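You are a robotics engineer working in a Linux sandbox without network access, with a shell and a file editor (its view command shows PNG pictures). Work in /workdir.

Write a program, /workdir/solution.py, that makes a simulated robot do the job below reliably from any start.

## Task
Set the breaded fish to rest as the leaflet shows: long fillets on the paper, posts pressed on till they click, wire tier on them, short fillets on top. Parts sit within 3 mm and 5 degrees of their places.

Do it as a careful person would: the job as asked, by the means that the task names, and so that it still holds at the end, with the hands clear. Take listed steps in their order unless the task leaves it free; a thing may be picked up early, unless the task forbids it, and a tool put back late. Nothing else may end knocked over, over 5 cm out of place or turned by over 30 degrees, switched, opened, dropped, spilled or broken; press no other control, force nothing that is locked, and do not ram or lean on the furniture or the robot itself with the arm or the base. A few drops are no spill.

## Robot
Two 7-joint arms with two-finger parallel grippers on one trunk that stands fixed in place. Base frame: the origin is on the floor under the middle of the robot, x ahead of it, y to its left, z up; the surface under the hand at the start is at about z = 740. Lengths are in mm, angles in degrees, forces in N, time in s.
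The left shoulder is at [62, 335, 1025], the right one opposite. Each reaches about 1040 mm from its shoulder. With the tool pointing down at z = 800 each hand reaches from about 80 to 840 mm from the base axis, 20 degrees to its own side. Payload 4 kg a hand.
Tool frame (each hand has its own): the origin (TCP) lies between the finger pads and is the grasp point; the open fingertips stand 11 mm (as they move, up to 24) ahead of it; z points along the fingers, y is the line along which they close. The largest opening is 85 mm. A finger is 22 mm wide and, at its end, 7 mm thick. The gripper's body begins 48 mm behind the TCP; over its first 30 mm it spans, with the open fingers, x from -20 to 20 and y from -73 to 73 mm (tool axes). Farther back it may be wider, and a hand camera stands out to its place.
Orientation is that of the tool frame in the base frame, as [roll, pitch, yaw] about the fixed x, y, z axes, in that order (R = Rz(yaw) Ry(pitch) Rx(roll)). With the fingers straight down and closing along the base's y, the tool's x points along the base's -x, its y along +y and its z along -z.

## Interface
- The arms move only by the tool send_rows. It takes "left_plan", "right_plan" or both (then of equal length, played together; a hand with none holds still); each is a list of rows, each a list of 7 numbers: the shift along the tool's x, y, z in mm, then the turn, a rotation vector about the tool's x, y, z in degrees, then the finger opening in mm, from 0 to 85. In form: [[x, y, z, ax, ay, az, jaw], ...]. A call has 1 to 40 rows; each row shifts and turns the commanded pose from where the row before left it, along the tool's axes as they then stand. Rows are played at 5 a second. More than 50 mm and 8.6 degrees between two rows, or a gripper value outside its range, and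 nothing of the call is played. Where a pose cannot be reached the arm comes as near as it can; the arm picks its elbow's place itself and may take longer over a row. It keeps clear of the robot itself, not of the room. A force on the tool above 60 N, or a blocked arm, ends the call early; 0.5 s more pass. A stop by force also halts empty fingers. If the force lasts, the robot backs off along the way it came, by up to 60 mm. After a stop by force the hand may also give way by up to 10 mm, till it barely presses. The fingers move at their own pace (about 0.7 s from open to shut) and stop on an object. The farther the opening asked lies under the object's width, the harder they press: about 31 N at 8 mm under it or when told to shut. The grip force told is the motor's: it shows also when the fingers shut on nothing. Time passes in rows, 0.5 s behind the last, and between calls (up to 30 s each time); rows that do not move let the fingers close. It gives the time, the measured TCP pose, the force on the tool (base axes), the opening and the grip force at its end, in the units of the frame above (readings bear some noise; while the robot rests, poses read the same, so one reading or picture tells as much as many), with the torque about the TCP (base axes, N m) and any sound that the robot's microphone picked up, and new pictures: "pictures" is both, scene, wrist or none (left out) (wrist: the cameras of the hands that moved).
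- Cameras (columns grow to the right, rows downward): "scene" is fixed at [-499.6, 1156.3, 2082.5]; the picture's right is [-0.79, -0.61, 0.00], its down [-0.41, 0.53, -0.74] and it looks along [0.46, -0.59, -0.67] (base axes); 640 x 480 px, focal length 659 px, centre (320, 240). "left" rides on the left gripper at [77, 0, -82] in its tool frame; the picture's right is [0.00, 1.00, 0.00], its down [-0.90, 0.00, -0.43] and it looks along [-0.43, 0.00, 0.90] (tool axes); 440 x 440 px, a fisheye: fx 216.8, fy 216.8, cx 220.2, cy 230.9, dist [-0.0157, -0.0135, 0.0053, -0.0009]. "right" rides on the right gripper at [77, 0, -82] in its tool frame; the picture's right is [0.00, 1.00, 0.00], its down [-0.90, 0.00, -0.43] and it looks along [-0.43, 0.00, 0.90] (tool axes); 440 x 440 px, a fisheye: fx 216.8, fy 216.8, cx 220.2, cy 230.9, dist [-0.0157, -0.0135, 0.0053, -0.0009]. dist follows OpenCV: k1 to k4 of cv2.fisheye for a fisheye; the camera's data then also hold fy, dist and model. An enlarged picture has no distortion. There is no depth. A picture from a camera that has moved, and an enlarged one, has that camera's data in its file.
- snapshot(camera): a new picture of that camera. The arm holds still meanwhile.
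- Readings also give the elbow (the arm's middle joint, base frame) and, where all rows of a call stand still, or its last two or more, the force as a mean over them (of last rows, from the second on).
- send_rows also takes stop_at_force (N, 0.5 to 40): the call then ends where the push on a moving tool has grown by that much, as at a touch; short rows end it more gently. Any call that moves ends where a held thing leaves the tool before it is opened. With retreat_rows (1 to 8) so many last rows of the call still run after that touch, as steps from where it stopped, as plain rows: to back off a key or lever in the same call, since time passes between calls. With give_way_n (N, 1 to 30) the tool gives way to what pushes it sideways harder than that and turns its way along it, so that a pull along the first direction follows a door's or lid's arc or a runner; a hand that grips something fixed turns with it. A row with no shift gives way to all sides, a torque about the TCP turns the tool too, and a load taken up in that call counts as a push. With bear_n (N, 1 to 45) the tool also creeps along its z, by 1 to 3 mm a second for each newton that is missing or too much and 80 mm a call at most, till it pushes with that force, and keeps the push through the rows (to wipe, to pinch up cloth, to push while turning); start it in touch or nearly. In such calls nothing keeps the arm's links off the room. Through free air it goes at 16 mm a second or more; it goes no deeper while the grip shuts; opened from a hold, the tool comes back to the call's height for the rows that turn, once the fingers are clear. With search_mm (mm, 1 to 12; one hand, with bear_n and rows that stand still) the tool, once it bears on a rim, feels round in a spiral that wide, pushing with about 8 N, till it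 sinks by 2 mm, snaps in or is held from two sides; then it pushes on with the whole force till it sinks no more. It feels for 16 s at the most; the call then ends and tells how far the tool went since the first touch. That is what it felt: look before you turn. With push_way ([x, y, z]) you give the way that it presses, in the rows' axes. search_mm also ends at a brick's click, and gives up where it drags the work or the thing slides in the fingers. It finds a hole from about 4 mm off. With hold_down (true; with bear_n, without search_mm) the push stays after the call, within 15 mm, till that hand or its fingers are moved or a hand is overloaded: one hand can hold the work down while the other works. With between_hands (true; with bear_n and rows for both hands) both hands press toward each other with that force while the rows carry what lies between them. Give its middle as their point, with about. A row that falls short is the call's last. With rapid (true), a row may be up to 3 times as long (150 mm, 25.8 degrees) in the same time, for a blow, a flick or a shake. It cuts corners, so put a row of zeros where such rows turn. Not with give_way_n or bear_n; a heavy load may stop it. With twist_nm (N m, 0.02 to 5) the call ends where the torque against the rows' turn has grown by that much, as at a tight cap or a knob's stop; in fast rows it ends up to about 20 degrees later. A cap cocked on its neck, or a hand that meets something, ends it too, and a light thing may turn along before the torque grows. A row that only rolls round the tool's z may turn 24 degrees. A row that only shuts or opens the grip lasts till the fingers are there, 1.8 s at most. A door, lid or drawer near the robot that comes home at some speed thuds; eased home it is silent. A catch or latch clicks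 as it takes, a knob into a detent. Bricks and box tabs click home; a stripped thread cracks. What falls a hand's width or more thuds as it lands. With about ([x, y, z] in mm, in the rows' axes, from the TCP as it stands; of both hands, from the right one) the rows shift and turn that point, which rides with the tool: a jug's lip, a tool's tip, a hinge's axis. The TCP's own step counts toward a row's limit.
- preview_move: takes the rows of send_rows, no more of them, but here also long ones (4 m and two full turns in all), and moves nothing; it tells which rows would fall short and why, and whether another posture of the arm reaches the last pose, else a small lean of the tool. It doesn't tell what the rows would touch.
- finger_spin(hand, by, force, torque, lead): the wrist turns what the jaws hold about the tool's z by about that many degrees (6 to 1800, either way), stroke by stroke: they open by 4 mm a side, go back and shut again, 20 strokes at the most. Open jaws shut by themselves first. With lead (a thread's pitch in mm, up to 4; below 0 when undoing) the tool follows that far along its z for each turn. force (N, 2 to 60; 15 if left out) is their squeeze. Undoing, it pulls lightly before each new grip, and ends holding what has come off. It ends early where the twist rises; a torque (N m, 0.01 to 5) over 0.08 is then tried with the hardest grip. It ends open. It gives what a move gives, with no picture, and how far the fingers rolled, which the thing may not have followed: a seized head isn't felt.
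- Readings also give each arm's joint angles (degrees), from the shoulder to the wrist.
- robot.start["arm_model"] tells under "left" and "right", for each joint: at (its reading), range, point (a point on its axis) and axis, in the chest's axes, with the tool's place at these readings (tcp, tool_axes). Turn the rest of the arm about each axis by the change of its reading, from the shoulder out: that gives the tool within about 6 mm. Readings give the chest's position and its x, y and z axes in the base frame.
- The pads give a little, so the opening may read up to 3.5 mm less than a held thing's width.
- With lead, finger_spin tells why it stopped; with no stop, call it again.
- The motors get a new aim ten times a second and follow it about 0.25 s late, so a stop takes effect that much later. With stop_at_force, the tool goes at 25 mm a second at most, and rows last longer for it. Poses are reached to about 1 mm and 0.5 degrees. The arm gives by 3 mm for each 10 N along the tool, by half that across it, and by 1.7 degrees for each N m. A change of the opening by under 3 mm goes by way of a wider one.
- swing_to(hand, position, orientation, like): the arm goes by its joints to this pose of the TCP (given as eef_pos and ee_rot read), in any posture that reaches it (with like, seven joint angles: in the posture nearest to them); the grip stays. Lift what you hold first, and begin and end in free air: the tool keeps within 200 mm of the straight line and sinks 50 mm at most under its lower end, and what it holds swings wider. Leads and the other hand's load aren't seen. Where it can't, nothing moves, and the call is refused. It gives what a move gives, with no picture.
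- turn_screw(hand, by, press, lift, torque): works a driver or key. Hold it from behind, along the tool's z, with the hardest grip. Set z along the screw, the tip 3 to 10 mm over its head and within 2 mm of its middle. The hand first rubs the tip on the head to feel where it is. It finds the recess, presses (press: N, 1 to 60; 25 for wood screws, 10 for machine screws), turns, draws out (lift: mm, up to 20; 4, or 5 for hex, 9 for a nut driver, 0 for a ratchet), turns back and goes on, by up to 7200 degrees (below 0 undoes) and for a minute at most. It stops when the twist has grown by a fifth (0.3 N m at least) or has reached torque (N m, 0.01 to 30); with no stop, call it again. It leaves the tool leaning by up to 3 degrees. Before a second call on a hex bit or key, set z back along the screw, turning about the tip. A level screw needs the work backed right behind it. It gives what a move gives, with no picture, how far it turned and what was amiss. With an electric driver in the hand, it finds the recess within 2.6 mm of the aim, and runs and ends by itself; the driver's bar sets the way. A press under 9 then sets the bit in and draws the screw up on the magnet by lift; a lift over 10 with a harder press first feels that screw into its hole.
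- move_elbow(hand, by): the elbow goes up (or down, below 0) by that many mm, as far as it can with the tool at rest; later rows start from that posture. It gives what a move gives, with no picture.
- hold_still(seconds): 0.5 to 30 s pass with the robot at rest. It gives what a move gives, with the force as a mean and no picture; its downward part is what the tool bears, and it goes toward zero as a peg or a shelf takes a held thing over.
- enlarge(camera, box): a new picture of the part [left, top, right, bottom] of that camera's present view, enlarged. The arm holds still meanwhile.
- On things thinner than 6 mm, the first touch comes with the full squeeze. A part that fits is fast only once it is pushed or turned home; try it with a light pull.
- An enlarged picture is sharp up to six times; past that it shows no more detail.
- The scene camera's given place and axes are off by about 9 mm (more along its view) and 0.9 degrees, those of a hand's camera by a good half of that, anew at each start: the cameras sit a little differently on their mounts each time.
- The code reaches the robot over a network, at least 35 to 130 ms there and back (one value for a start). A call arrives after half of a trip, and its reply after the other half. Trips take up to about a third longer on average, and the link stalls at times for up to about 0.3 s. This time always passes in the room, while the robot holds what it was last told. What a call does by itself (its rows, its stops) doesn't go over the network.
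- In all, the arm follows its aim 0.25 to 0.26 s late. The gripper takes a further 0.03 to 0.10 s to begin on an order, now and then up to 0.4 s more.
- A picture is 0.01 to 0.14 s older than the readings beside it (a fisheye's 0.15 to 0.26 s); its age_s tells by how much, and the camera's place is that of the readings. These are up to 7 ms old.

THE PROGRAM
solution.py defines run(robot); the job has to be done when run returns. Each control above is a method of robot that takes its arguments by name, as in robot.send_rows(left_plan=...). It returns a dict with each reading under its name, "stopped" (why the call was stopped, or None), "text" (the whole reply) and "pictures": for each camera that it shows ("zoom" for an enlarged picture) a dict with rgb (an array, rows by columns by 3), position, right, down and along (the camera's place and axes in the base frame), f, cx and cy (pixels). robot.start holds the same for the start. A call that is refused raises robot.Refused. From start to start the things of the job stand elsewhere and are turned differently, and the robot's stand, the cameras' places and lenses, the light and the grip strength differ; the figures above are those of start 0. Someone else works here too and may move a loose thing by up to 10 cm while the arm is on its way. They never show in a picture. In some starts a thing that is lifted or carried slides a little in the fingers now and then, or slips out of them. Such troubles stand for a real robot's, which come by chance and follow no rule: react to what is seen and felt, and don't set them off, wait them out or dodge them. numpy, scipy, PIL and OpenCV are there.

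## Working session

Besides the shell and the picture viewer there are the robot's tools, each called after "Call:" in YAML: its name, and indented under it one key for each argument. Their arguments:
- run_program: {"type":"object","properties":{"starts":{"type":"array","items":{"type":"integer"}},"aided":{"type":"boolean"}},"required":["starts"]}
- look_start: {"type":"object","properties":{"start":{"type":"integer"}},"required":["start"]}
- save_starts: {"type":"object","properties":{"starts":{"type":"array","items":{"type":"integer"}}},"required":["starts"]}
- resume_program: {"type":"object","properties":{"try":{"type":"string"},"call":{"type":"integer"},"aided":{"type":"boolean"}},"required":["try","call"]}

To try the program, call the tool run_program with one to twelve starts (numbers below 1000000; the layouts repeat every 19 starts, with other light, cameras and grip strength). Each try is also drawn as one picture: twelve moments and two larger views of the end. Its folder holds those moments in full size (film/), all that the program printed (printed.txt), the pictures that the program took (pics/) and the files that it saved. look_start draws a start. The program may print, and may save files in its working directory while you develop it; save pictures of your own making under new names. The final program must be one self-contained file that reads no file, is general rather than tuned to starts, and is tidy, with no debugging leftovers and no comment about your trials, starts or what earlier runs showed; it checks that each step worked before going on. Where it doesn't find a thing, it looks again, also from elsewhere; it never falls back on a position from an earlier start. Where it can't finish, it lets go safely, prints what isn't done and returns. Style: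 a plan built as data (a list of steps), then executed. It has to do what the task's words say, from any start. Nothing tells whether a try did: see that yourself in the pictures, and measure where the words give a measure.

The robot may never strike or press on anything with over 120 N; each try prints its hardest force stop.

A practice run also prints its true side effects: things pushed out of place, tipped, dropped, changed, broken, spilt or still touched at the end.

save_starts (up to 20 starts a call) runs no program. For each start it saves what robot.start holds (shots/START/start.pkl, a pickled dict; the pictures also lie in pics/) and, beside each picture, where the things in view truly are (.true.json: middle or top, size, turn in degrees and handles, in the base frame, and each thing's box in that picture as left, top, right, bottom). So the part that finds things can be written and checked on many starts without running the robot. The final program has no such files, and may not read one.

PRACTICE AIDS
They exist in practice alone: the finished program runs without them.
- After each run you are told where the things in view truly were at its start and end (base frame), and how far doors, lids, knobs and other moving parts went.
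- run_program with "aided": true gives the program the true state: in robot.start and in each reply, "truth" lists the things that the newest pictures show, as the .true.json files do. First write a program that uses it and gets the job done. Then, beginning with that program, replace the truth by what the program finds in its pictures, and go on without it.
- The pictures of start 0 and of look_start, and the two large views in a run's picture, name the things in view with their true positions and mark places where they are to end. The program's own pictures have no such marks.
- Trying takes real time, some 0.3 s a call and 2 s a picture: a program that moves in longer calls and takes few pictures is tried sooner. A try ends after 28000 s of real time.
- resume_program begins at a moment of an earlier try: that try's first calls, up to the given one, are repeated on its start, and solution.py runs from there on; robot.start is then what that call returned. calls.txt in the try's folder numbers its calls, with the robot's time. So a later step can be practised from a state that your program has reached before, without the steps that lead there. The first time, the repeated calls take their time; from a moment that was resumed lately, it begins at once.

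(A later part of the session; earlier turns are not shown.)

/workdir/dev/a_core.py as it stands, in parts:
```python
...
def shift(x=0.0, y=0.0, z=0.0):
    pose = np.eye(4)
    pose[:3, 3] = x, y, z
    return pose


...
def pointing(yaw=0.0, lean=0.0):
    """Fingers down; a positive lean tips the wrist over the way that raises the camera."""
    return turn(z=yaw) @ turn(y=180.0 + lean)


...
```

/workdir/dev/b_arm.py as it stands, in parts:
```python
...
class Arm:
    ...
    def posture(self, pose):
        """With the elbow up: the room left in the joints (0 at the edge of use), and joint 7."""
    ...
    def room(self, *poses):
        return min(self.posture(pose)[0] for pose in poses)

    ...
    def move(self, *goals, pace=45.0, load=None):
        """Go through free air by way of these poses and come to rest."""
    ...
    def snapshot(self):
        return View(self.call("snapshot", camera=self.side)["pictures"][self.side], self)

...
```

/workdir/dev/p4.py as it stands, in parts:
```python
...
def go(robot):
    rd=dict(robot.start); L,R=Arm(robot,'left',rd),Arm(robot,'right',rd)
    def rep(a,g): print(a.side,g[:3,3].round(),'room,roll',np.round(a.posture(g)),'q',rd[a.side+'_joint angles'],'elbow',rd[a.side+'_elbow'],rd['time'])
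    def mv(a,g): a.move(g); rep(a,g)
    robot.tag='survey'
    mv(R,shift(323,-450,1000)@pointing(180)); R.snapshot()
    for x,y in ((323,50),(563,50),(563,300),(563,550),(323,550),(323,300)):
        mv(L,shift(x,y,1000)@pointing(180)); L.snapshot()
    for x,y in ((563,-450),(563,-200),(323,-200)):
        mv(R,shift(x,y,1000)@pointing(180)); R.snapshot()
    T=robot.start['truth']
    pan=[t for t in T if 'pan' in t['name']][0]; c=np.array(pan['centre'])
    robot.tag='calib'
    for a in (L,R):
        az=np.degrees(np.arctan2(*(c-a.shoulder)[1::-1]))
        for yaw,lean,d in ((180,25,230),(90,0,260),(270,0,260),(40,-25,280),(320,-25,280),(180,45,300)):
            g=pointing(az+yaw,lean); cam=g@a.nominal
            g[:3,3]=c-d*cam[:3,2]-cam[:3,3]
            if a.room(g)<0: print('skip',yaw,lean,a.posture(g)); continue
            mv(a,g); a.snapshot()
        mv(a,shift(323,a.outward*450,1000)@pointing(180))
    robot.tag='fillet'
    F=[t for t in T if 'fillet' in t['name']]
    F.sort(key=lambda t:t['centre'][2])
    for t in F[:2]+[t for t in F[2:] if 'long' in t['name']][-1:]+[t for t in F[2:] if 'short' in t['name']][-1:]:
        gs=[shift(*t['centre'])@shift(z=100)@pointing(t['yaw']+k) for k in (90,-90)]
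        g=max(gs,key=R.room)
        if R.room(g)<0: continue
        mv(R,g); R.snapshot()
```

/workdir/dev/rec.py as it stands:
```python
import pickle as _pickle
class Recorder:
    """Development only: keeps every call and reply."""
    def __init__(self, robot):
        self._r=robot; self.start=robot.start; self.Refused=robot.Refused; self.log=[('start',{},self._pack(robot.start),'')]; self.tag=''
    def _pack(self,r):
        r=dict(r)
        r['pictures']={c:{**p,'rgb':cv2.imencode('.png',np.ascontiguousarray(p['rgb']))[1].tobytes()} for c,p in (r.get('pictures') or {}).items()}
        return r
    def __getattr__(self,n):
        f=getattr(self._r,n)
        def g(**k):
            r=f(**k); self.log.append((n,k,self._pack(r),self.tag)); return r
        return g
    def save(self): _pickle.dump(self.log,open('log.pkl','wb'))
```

Call:
run_program:
  starts: [4,8]
  aided: true

```text
start 4: the program ran to its end; ended at 124 s after 49 calls; force stops 0; side effects: none; picture: runs/007_start4/film.png
truly, at the start (base frame, mm): lined resting pan middle [610.0, 115.0, 750.0], turned -89.0 degrees; upper wire tier middle [571.0, 537.0, 769.0], turned -81.0 degrees; long breaded fillet middle [635.0, -138.0, 762.0], turned -87.0 degrees; long breaded fillet middle [668.0, -216.0, 762.0], turned 88.0 degrees; long breaded fillet middle [676.0, -284.0, 762.0], turned -92.0 degrees; long breaded fillet middle [668.0, -352.0, 762.0], turned 93.0 degrees; short breaded fillet middle [422.0, 56.0, 750.0], turned -12.0 degrees; short breaded fillet middle [521.0, -216.0, 762.0], turned 88.0 degrees; short breaded fillet middle [529.0, -284.0, 762.0], turned -92.0 degrees; short breaded fillet middle [421.0, -70.0, 750.0], turned 5.0 degrees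; rack post middle [735.0, 331.0, 784.0], turned -63.0 degrees; rack post middle [693.0, 318.0, 784.0], turned 169.0 degrees; rack post middle [748.0, 277.0, 776.0], turned 42.0 degrees; rack post middle [798.0, 330.0, 776.0], turned -68.0 degrees; black dredging tray middle [610.0, -250.0, 756.0], turned -90.0 degrees; white drying board middle [601.0, 457.0, 750.0], turned -91.0 degrees
truly, at the end (base frame, mm): lined resting pan middle [610.0, 115.0, 750.0], turned -89.0 degrees; upper wire tier middle [571.0, 537.0, 769.0], turned -81.0 degrees; long breaded fillet middle [635.0, -138.0, 762.0], turned -87.0 degrees; long breaded fillet middle [668.0, -216.0, 762.0], turned 88.0 degrees; long breaded fillet middle [676.0, -284.0, 762.0], turned -92.0 degrees; long breaded fillet middle [668.0, -352.0, 762.0], turned 93.0 degrees; short breaded fillet middle [422.0, 56.0, 750.0], turned -12.0 degrees; short breaded fillet middle [521.0, -216.0, 762.0], turned 88.0 degrees; short breaded fillet middle [529.0, -284.0, 762.0], turned -92.0 degrees; short breaded fillet middle [421.0, -70.0, 750.0], turned 5.0 degrees; rack post middle [735.0, 331.0, 784.0], turned -63.0 degrees; rack post middle [693.0, 318.0, 784.0], turned 169.0 degrees; rack post middle [748.0, 277.0, 776.0], turned 42.0 degrees; rack post middle [798.0, 330.0, 776.0], turned -68.0 degrees; black dredging tray middle [610.0, -250.0, 756.0], turned -90.0 degrees; white drying board middle [601.0, 457.0, 750.0], turned -91.0 degrees
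.2, -0.9, 64.5, -4.7] elbow [42.7, 327.1, 1445.7] 27.0
right [ 563. -450. 1000.] room,roll [37. 13.] q [-15.9, 30.4, -3.6, 74.6, 1.5, 75.0, 12.5] elbow [264.2, -394.1, 1390.4] 29.7
right [ 563. -200. 1000.] room,roll [ 36. -15.] q [10.7, 30.9, -6.0, 73.4, 3.1, 75.8, -16.8] elbow [274.4, -294.1, 1385.0] 32.5
right [ 323. -200. 1000.] room,roll [ 48. -27.] q [15.6, 1.7, -10.5, 114.3, 0.3, 63.8, -26.4] elbow [71.9, -332.6, 1444.5] 35.2
left [578. 127. 873.] room,roll [ 8. -0.] q [6.6, 32.7, -20.7, 106.4, 33.3, 20.2, -29.1] elbow [281.0, 309.3, 1380.6] 38.4
left [597.  83. 903.] room,roll [42. 87.] q [3.5, 53.7, -49.6, 64.7, 39.0, 77.2, 63.3] elbow [395.8, 317.2, 1276.5] 43.9
left [623. 147. 903.] room,roll [ 42. -87.] q [13.4, 45.6, -9.7, 64.9, 7.4, 69.9, -90.9] elbow [352.6, 267.5, 1318.1] 50.3
left [504.  80. 887.] room,roll [29. 92.] q [11.0, 39.7, -48.5, 103.6, 66.0, 59.2, 69.5] elbow [323.8, 286.5, 1351.3] 61.3
left [558. 213. 887.] room,roll [ 29. -92.] q [-12.1, 31.8, -17.6, 103.5, -22.1, 35.0, -102.9] elbow [275.1, 382.0, 1385.7] 73.0
skip 180 45 (np.float64(-41.999894629875705), np.float64(-179.96192863601703))
left [ 323.  450. 1000.] room,roll [48. 23.] q [-49.4, 1.8, -25.3, 113.8, 1.0, 64.6, 23.8] elbow [60.6, 342.6, 1444.3] 79.6
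right [583.  93. 874.] room,roll [20. -0.] q [30.1, 43.8, -15.0, 81.7, 19.1, 31.5, -13.7] elbow [314.4, -189.2, 1328.7] 83.2
skip 90 0 (np.float64(-7.6300758545985445), np.float64(-87.27332465371893))
skip 270 0 (np.float64(-7.462699341591303), np.float64(87.24602183651518))
right [590.   6. 888.] room,roll [  37. -106.] q [23.3, 41.8, 2.0, 80.8, -30.8, 47.5, -103.5] elbow [320.9, -222.9, 1341.0] 91.4
right [499. 116. 888.] room,roll [ 37. 106.] q [36.8, 46.6, -34.4, 80.4, 56.4, 58.8, 88.6] elbow [305.5, -154.5, 1314.6] 103.1
skip 180 45 (np.float64(-41.9997779761883), np.float64(-179.8812860379611))
right [ 323. -450. 1000.] room,roll [48. 24.] q [-25.8, 0.6, -0.9, 115.2, -0.1, 64.2, 24.9] elbow [61.4, -336.0, 1446.2] 111.7
right [422.  56. 850.] room,roll [45. 31.] q [29.8, 44.4, -29.8, 84.6, 24.6, 57.3, 11.8] elbow [314.2, -192.3, 1328.1] 115.5
right [421. -70. 850.] room,roll [35. 59.] q [12.0, 37.6, -35.7, 102.0, 27.7, 49.4, 34.4] elbow [307.6, -281.3, 1359.7] 117.6
right [ 668. -352.  862.] room,roll [46.  5.] q [-7.6, 50.4, -11.7, 63.4, 9.7, 67.3, -0.8] elbow [381.1, -379.9, 1290.7] 121.8
right [ 529. -284.  862.] room,roll [40. -8.] q [-1.9, 33.8, -11.1, 97.2, 8.1, 49.6, -14.5] elbow [292.6, -341.6, 1371.8] 124.1

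start 8: the program ran to its end; ended at 124 s after 49 calls; force stops 0; side effects: none; picture: runs/007_start8/film.png
truly, at the start (base frame, mm): lined resting pan middle [642.0, 151.0, 750.0], turned -88.0 degrees; upper wire tier middle [562.0, 615.0, 769.0], turned -178.0 degrees; long breaded fillet middle [676.0, -98.0, 762.0], turned -87.0 degrees; long breaded fillet middle [648.0, -175.0, 762.0], turned 87.0 degrees; long breaded fillet middle [641.0, -290.0, 762.0], turned -86.0 degrees; long breaded fillet middle [682.0, -396.0, 750.0], turned 116.0 degrees; short breaded fillet middle [419.0, -60.0, 750.0], turned 3.0 degrees; short breaded fillet middle [437.0, 127.0, 750.0], turned -171.0 degrees; short breaded fillet middle [512.0, -181.0, 762.0], turned -118.0 degrees; short breaded fillet middle [531.0, -396.0, 750.0], turned -145.0 degrees; rack post middle [426.0, 279.0, 776.0], turned 159.0 degrees; rack post middle [459.0, 216.0, 776.0], turned -101.0 degrees; rack post middle [725.0, 387.0, 784.0], turned -62.0 degrees; rack post middle [436.0, 322.0, 776.0], turned -170.0 degrees; black dredging tray middle [610.0, -200.0, 756.0], turned -90.0 degrees
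truly, at the end (base frame, mm): lined resting pan middle [642.0, 151.0, 750.0], turned -88.0 degrees; upper wire tier middle [562.0, 615.0, 769.0], turned -178.0 degrees; long breaded fillet middle [676.0, -98.0, 762.0], turned -87.0 degrees; long breaded fillet middle [648.0, -175.0, 762.0], turned 87.0 degrees; long breaded fillet middle [641.0, -290.0, 762.0], turned -86.0 degrees; long breaded fillet middle [682.0, -396.0, 750.0], turned 116.0 degrees; short breaded fillet middle [419.0, -60.0, 750.0], turned 3.0 degrees; short breaded fillet middle [437.0, 127.0, 750.0], turned -171.0 degrees; short breaded fillet middle [512.0, -181.0, 762.0], turned -118.0 degrees; short breaded fillet middle [531.0, -396.0, 750.0], turned -145.0 degrees; rack post middle [426.0, 279.0, 776.0], turned 159.0 degrees; rack post middle [459.0, 216.0, 776.0], turned -101.0 degrees; rack post middle [725.0, 387.0, 784.0], turned -62.0 degrees; rack post middle [436.0, 322.0, 776.0], turned -170.0 degrees; black dredging tray middle [610.0, -200.0, 756.0], turned -90.0 degrees; white drying board middle [605.0, 490.0, 750.0], turned -90.0 degrees
-1.0, 65.2, -4.7] elbow [38.9, 328.6, 1445.0] 26.3
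right [ 563. -450. 1000.] room,roll [36. 13.] q [-22.4, 31.8, -15.9, 73.6, 8.7, 75.9, 6.7] elbow [259.5, -419.9, 1385.7] 29.0
right [ 563. -200. 1000.] room,roll [ 36. -15.] q [5.0, 32.2, -16.8, 72.6, 9.2, 76.7, -21.4] elbow [283.0, -316.8, 1380.9] 31.7
right [ 323. -200. 1000.] room,roll [ 48. -27.] q [3.9, 2.3, -22.8, 113.3, 1.0, 64.7, -27.0] elbow [75.0, -336.7, 1443.0] 34.4
left [609. 161. 873.] room,roll [ 9. -0.] q [7.0, 33.8, -14.5, 103.0, 23.3, 20.5, -20.1] elbow [291.3, 308.3, 1372.7] 37.6
left [631. 118. 903.] room,roll [40. 87.] q [2.9, 53.8, -42.3, 59.5, 33.6, 77.4, 68.1] elbow [397.2, 320.1, 1275.5] 43.1
left [653. 184. 903.] room,roll [ 39. -87.] q [12.5, 47.9, -2.5, 59.5, 1.7, 72.7, -87.0] elbow [363.4, 269.9, 1307.4] 49.4
left [539. 109. 887.] room,roll [30. 94.] q [10.2, 39.0, -42.0, 100.3, 62.2, 56.3, 74.4] elbow [317.5, 291.2, 1353.1] 60.3
left [583. 245. 887.] room,roll [ 30. -94.] q [-8.8, 32.4, -8.0, 100.6, -28.8, 38.0, -98.3] elbow [281.0, 370.9, 1380.0] 72.1
skip 180 45 (np.float64(-41.99985668787547), np.float64(-179.92566045524376))
left [ 323.  450. 1000.] room,roll [48. 23.] q [-38.8, 1.5, -14.1, 114.1, 0.2, 64.5, 24.9] elbow [63.4, 341.6, 1446.7] 78.8
right [615. 130. 874.] room,roll [27. -0.] q [28.2, 50.8, -23.5, 69.3, 28.5, 39.7, -18.2] elbow [349.6, -182.6, 1294.7] 82.6
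skip 90 0 (np.float64(-31.337751992963035), np.float64(-87.44509684346991))
skip 270 0 (np.float64(-30.478297857413793), np.float64(87.43169188840267))
right [623.  41. 888.] room,roll [  42. -111.] q [21.1, 47.9, -6.1, 68.8, -20.4, 50.6, -113.3] elbow [352.6, -225.3, 1306.8] 90.7
right [531. 151. 888.] room,roll [ 42. 111.] q [36.1, 53.6, -40.2, 69.0, 60.9, 65.1, 92.4] elbow [337.3, -138.8, 1278.0] 102.4
skip 180 45 (np.float64(-41.983938104343935), np.float64(-178.7599494100433))
right [ 323. -450. 1000.] room,roll [48. 24.] q [-35.7, 0.9, -10.7, 115.0, 0.1, 64.2, 24.7] elbow [62.0, -338.0, 1444.6] 110.9
right [ 682. -396.  850.] room,roll [40. 32.] q [-13.4, 54.4, -17.1, 59.0, 14.8, 68.5, 23.9] elbow [391.4, -414.3, 1272.3] 114.1
right [419. -60. 850.] room,roll [36. 56.] q [14.2, 37.5, -34.7, 101.8, 27.5, 49.1, 31.3] elbow [309.7, -271.9, 1362.6] 117.6
right [ 641. -290.  862.] room,roll [49. -0.] q [-2.2, 46.9, -12.0, 71.2, 9.8, 63.0, -6.7] elbow [364.5, -346.8, 1312.8] 121.5
right [ 512. -181.  862.] room,roll [ 40. -47.] q [15.7, 34.1, -3.8, 96.2, 2.8, 49.6, -48.7] elbow [288.7, -270.4, 1375.9] 124.0
```

```bash
cd /workdir/runs; ls; cat 007*/printed.txt | cut -c1-200
```

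```text
002_start5
003_start5
004_start5
005_start5
006_start17
007_start4
007_start8
right [ 323. -450. 1000.] room,roll [48. 24.] q [-26.8, 0.9, -1.8, 114.9, -0.4, 64.2, 25.2] elbow [64.3, -338.5, 1446.1] 6.7
left [ 323.   50. 1000.] room,roll [ 45. -47.] q [31.5, 14.3, -19.2, 99.7, 5.2, 66.7, -52.3] elbow [150.0, 283.9, 1435.6] 13.1
left [ 563.   50. 1000.] room,roll [ 29. -29.] q [23.2, 39.8, -13.0, 58.4, 8.5, 82.6, -34.5] elbow [310.4, 229.5, 1350.4] 15.9
left [ 563.  300. 1000.] room,roll [37. -4.] q [-4.8, 29.5, -13.5, 76.0, 6.9, 75.2, -8.8] elbow [265.9, 352.3, 1394.2] 18.6
left [ 563.  550. 1000.] room,roll [33. 23.] q [-28.8, 35.3, -9.6, 66.2, 5.6, 78.9, 19.7] elbow [271.6, 450.4, 1369.4] 21.4
left [ 323.  550. 1000.] room,roll [47. 39.] q [-46.2, 7.9, -6.7, 106.9, 1.0, 65.1, 39.0] elbow [96.3, 371.9, 1441.8] 24.1
left [ 323.  300. 1000.] room,roll [48. -8.] q [-22.2, -2.0, -27.1, 117.2, -0.9, 64.5, -4.7] elbow [42.7, 327.1, 1445.7] 27.0
right [ 563. -450. 1000.] room,roll [37. 13.] q [-15.9, 30.4, -3.6, 74.6, 1.5, 75.0, 12.5] elbow [264.2, -394.1, 1390.4] 29.7
right [ 563. -200. 1000.] room,roll [ 36. -15.] q [10.7, 30.9, -6.0, 73.4, 3.1, 75.8, -16.8] elbow [274.4, -294.1, 1385.0] 32.5
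right [ 323. -200. 1000.] room,roll [ 48. -27.] q [15.6, 1.7, -10.5, 114.3, 0.3, 63.8, -26.4] elbow [71.9, -332.6, 1444.5] 35.2
left [578. 127. 873.] room,roll [ 8. -0.] q [6.6, 32.7, -20.7, 106.4, 33.3, 20.2, -29.1] elbow [281.0, 309.3, 1380.6] 38.4
left [597.  83. 903.] room,roll [42. 87.] q [3.5, 53.7, -49.6, 64.7, 39.0, 77.2, 63.3] elbow [395.8, 317.2, 1276.5] 43.9
left [623. 147. 903.] room,roll [ 42. -87.] q [13.4, 45.6, -9.7, 64.9, 7.4, 69.9, -90.9] elbow [352.6, 267.5, 1318.1] 50.3
left [504.  80. 887.] room,roll [29. 92.] q [11.0, 39.7, -48.5, 103.6, 66.0, 59.2, 69.5] elbow [323.8, 286.5, 1351.3] 61.3
left [558. 213. 887.] room,roll [ 29. -92.] q [-12.1, 31.8, -17.6, 103.5, -22.1, 35.0, -102.9] elbow [275.1, 382.0, 1385.7] 73.0
skip 180 45 (np.float64(-41.999894629875705), np.float64(-179.96192863601703))
left [ 323.  450. 1000.] room,roll [48. 23.] q [-49.4, 1.8, -25.3, 113.8, 1.0, 64.6, 23.8] elbow [60.6, 342.6, 1444.3] 79.6
right [583.  93. 874.] room,roll [20. -0.] q [30.1, 43.8, -15.0, 81.7, 19.1, 31.5, -13.7] elbow [314.4, -189.2, 1328.7] 83.2
skip 90 0 (np.float64(-7.6300758545985445), np.float64(-87.27332465371893))
skip 270 0 (np.float64(-7.462699341591303), np.float64(87.24602183651518))
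right [590.   6. 888.] room,roll [  37. -106.] q [23.3, 41.8, 2.0, 80.8, -30.8, 47.5, -103.5] elbow [320.9, -222.9, 1341.0] 91.4
right [499. 116. 888.] room,roll [ 37. 106.] q [36.8, 46.6, -34.4, 80.4, 56.4, 58.8, 88.6] elbow [305.5, -154.5, 1314.6] 103.1
skip 180 45 (np.float64(-41.9997779761883), np.float64(-179.8812860379611))
right [ 323. -450. 1000.] room,roll [48. 24.] q [-25.8, 0.6, -0.9, 115.2, -0.1, 64.2, 24.9] elbow [61.4, -336.0, 1446.2] 111.7
right [422.  56. 850.] room,roll [45. 31.] q [29.8, 44.4, -29.8, 84.6, 24.6, 57.3, 11.8] elbow [314.2, -192.3, 1328.1] 115.5
right [421. -70. 850.] room,roll [35. 59.] q [12.0, 37.6, -35.7, 102.0, 27.7, 49.4, 34.4] elbow [307.6, -281.3, 1359.7] 117.6
right [ 668. -352.  862.] room,roll [46.  5.] q [-7.6, 50.4, -11.7, 63.4, 9.7, 67.3, -0.8] elbow [381.1, -379.9, 1290.7] 121.8
right [ 529. -284.  862.] room,roll [40. -8.] q [-1.9, 33.8, -11.1, 97.2, 8.1, 49.6, -14.5] elbow [292.6, -341.6, 1371.8] 124.1
right [ 323. -450. 1000.] room,roll [48. 24.] q [-36.9, 1.1, -12.5, 114.3, 0.4, 64.7, 24.2] elbow [61.3, -340.2, 1446.7] 6.5
left [ 323.   50. 1000.] room,roll [ 45. -47.] q [38.1, 13.5, -10.9, 100.3, 2.8, 66.3, -49.8] elbow [141.7, 275.9, 1434.7] 12.8
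left [ 563.   50. 1000.] room,roll [ 29. -30.] q [26.3, 39.1, -5.8, 58.7, 3.6, 82.3, -31.2] elbow [303.6, 218.1, 1352.1] 15.5
left [ 563.  300. 1000.] room,roll [38. -4.] q [0.8, 28.5, -4.1, 76.8, 1.9, 74.7, -4.9] elbow [259.7, 333.8, 1394.9] 18.2
left [ 563.  550. 1000.] room,roll [33. 23.] q [-24.0, 35.0, -0.7, 66.0, 0.4, 79.1, 23.4] elbow [278.5, 431.9, 1372.0] 20.9
left [ 323.  550. 1000.] room,roll [47. 39.] q [-38.2, 7.9, 2.2, 106.8, -0.4, 65.3, 40.6] elbow [100.9, 369.3, 1443.6] 23.6
left [ 323.  300. 1000.] room,roll [48. -8.] q [-14.2, -2.6, -19.4, 117.2, -1.0, 65.2, -4.7] elbow [38.9, 328.6, 1445.0] 26.3
right [ 563. -450. 1000.] room,roll [36. 13.] q [-22.4, 31.8, -15.9, 73.6, 8.7, 75.9, 6.7] elbow [259.5, -419.9, 1385.7] 29.0
right [ 563. -200. 1000.] room,roll [ 36. -15.] q [5.0, 32.2, -16.8, 72.6, 9.2, 76.7, -21.4] elbow [283.0, -316.8, 1380.9] 31.7
right [ 323. -200. 1000.] room,roll [ 48. -27.] q [3.9, 2.3, -22.8, 113.3, 1.0, 64.7, -27.0] elbow [75.0, -336.7, 1443.0] 34.4
left [609. 161. 873.] room,roll [ 9. -0.] q [7.0, 33.8, -14.5, 103.0, 23.3, 20.5, -20.1] elbow [291.3, 308.3, 1372.7] 37.6
left [631. 118. 903.] room,roll [40. 87.] q [2.9, 53.8, -42.3, 59.5, 33.6, 77.4, 68.1] elbow [397.2, 320.1, 1275.5] 43.1
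left [653. 184. 903.] room,roll [ 39. -87.] q [12.5, 47.9, -2.5, 59.5, 1.7, 72.7, -87.0] elbow [363.4, 269.9, 1307.4] 49.4
left [539. 109. 887.] room,roll [30. 94.] q [10.2, 39.0, -42.0, 100.3, 62.2, 56.3, 74.4] elbow [317.5, 291.2, 1353.1] 60.3
left [583. 245. 887.] room,roll [ 30. -94.] q [-8.8, 32.4, -8.0, 100.6, -28.8, 38.0, -98.3] elbow [281.0, 370.9, 1380.0] 72.1
skip 180 45 (np.float64(-41.99985668787547), np.float64(-179.92566045524376))
left [ 323.  450. 1000.] room,roll [48. 23.] q [-38.8, 1.5, -14.1, 114.1, 0.2, 64.5, 24.9] elbow [63.4, 341.6, 1446.7] 78.8
right [615. 130. 874.] room,roll [27. -0.] q [28.2, 50.8, -23.5, 69.3, 28.5, 39.7, -18.2] elbow [349.6, -182.6, 1294.7] 82.6
skip 90 0 (np.float64(-31.337751992963035), np.float64(-87.44509684346991))
skip 270 0 (np.float64(-30.478297857413793), np.float64(87.43169188840267))
right [623.  41. 888.] room,roll [  42. -111.] q [21.1, 47.9, -6.1, 68.8, -20.4, 50.6, -113.3] elbow [352.6, -225.3, 1306.8] 90.7
right [531. 151. 888.] room,roll [ 42. 111.] q [36.1, 53.6, -40.2, 69.0, 60.9, 65.1, 92.4] elbow [337.3, -138.8, 1278.0] 102.4
skip 180 45 (np.float64(-41.983938104343935), np.float64(-178.7599494100433))
right [ 323. -450. 1000.] room,roll [48. 24.] q [-35.7, 0.9, -10.7, 115.0, 0.1, 64.2, 24.7] elbow [62.0, -338.0, 1444.6] 110.9
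right [ 682. -396.  850.] room,roll [40. 32.] q [-13.4, 54.4, -17.1, 59.0, 14.8, 68.5, 23.9] elbow [391.4, -414.3, 1272.3] 114.1
right [419. -60. 850.] room,roll [36. 56.] q [14.2, 37.5, -34.7, 101.8, 27.5, 49.1, 31.3] elbow [309.7, -271.9, 1362.6] 117.6
right [ 641. -290.  862.] room,roll [49. -0.] q [-2.2, 46.9, -12.0, 71.2, 9.8, 63.0, -6.7] elbow [364.5, -346.8, 1312.8] 121.5
right [ 512. -181.  862.] room,roll [ 40. -47.] q [15.7, 34.1, -3.8, 96.2, 2.8, 49.6, -48.7] elbow [288.7, -270.4, 1375.9] 124.0
```

```bash
cd /workdir/dev && python3 - <<'EOF'
s=open('p4.py').read()
s=s.replace("a.move(g); rep(a,g)","a.move(g)").replace("print('skip',yaw,lean,a.posture(g)); continue","continue")
s=s.replace("((180,25,230),(90,0,260),(270,0,260),(40,-25,280),(320,-25,280),(180,45,300))","((180,25,230),(270,0,260),(320,-25,280),(90,0,260),(40,-25,280),(0+60,-30,320))")
s+='''    mv(R,shift(323,-450,1000)@pointing(180))
    robot.tag='post'
    for t in sorted([t for t in T if 'post' in t['name']],key=lambda t:-t['centre'][0])[::3]:
        c=np.array(t['centre']); az=np.degrees(np.arctan2(*(c-L.shoulder)[1::-1]))
        for yaw in (180,90):
            gs=[shift(*c)@shift(z=110)@pointing(az+yaw,lean) for lean in (0,15,25)]
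            gs=[g for g in gs if L.room(g)>0]
            if gs: mv(L,gs[0]); L.snapshot()
'''
open('p4.py','w').write(s)
EOF
cat a_core.py b_arm.py c_view.py rec.py p4.py > ../solution.py
```

```text
(no output)
```

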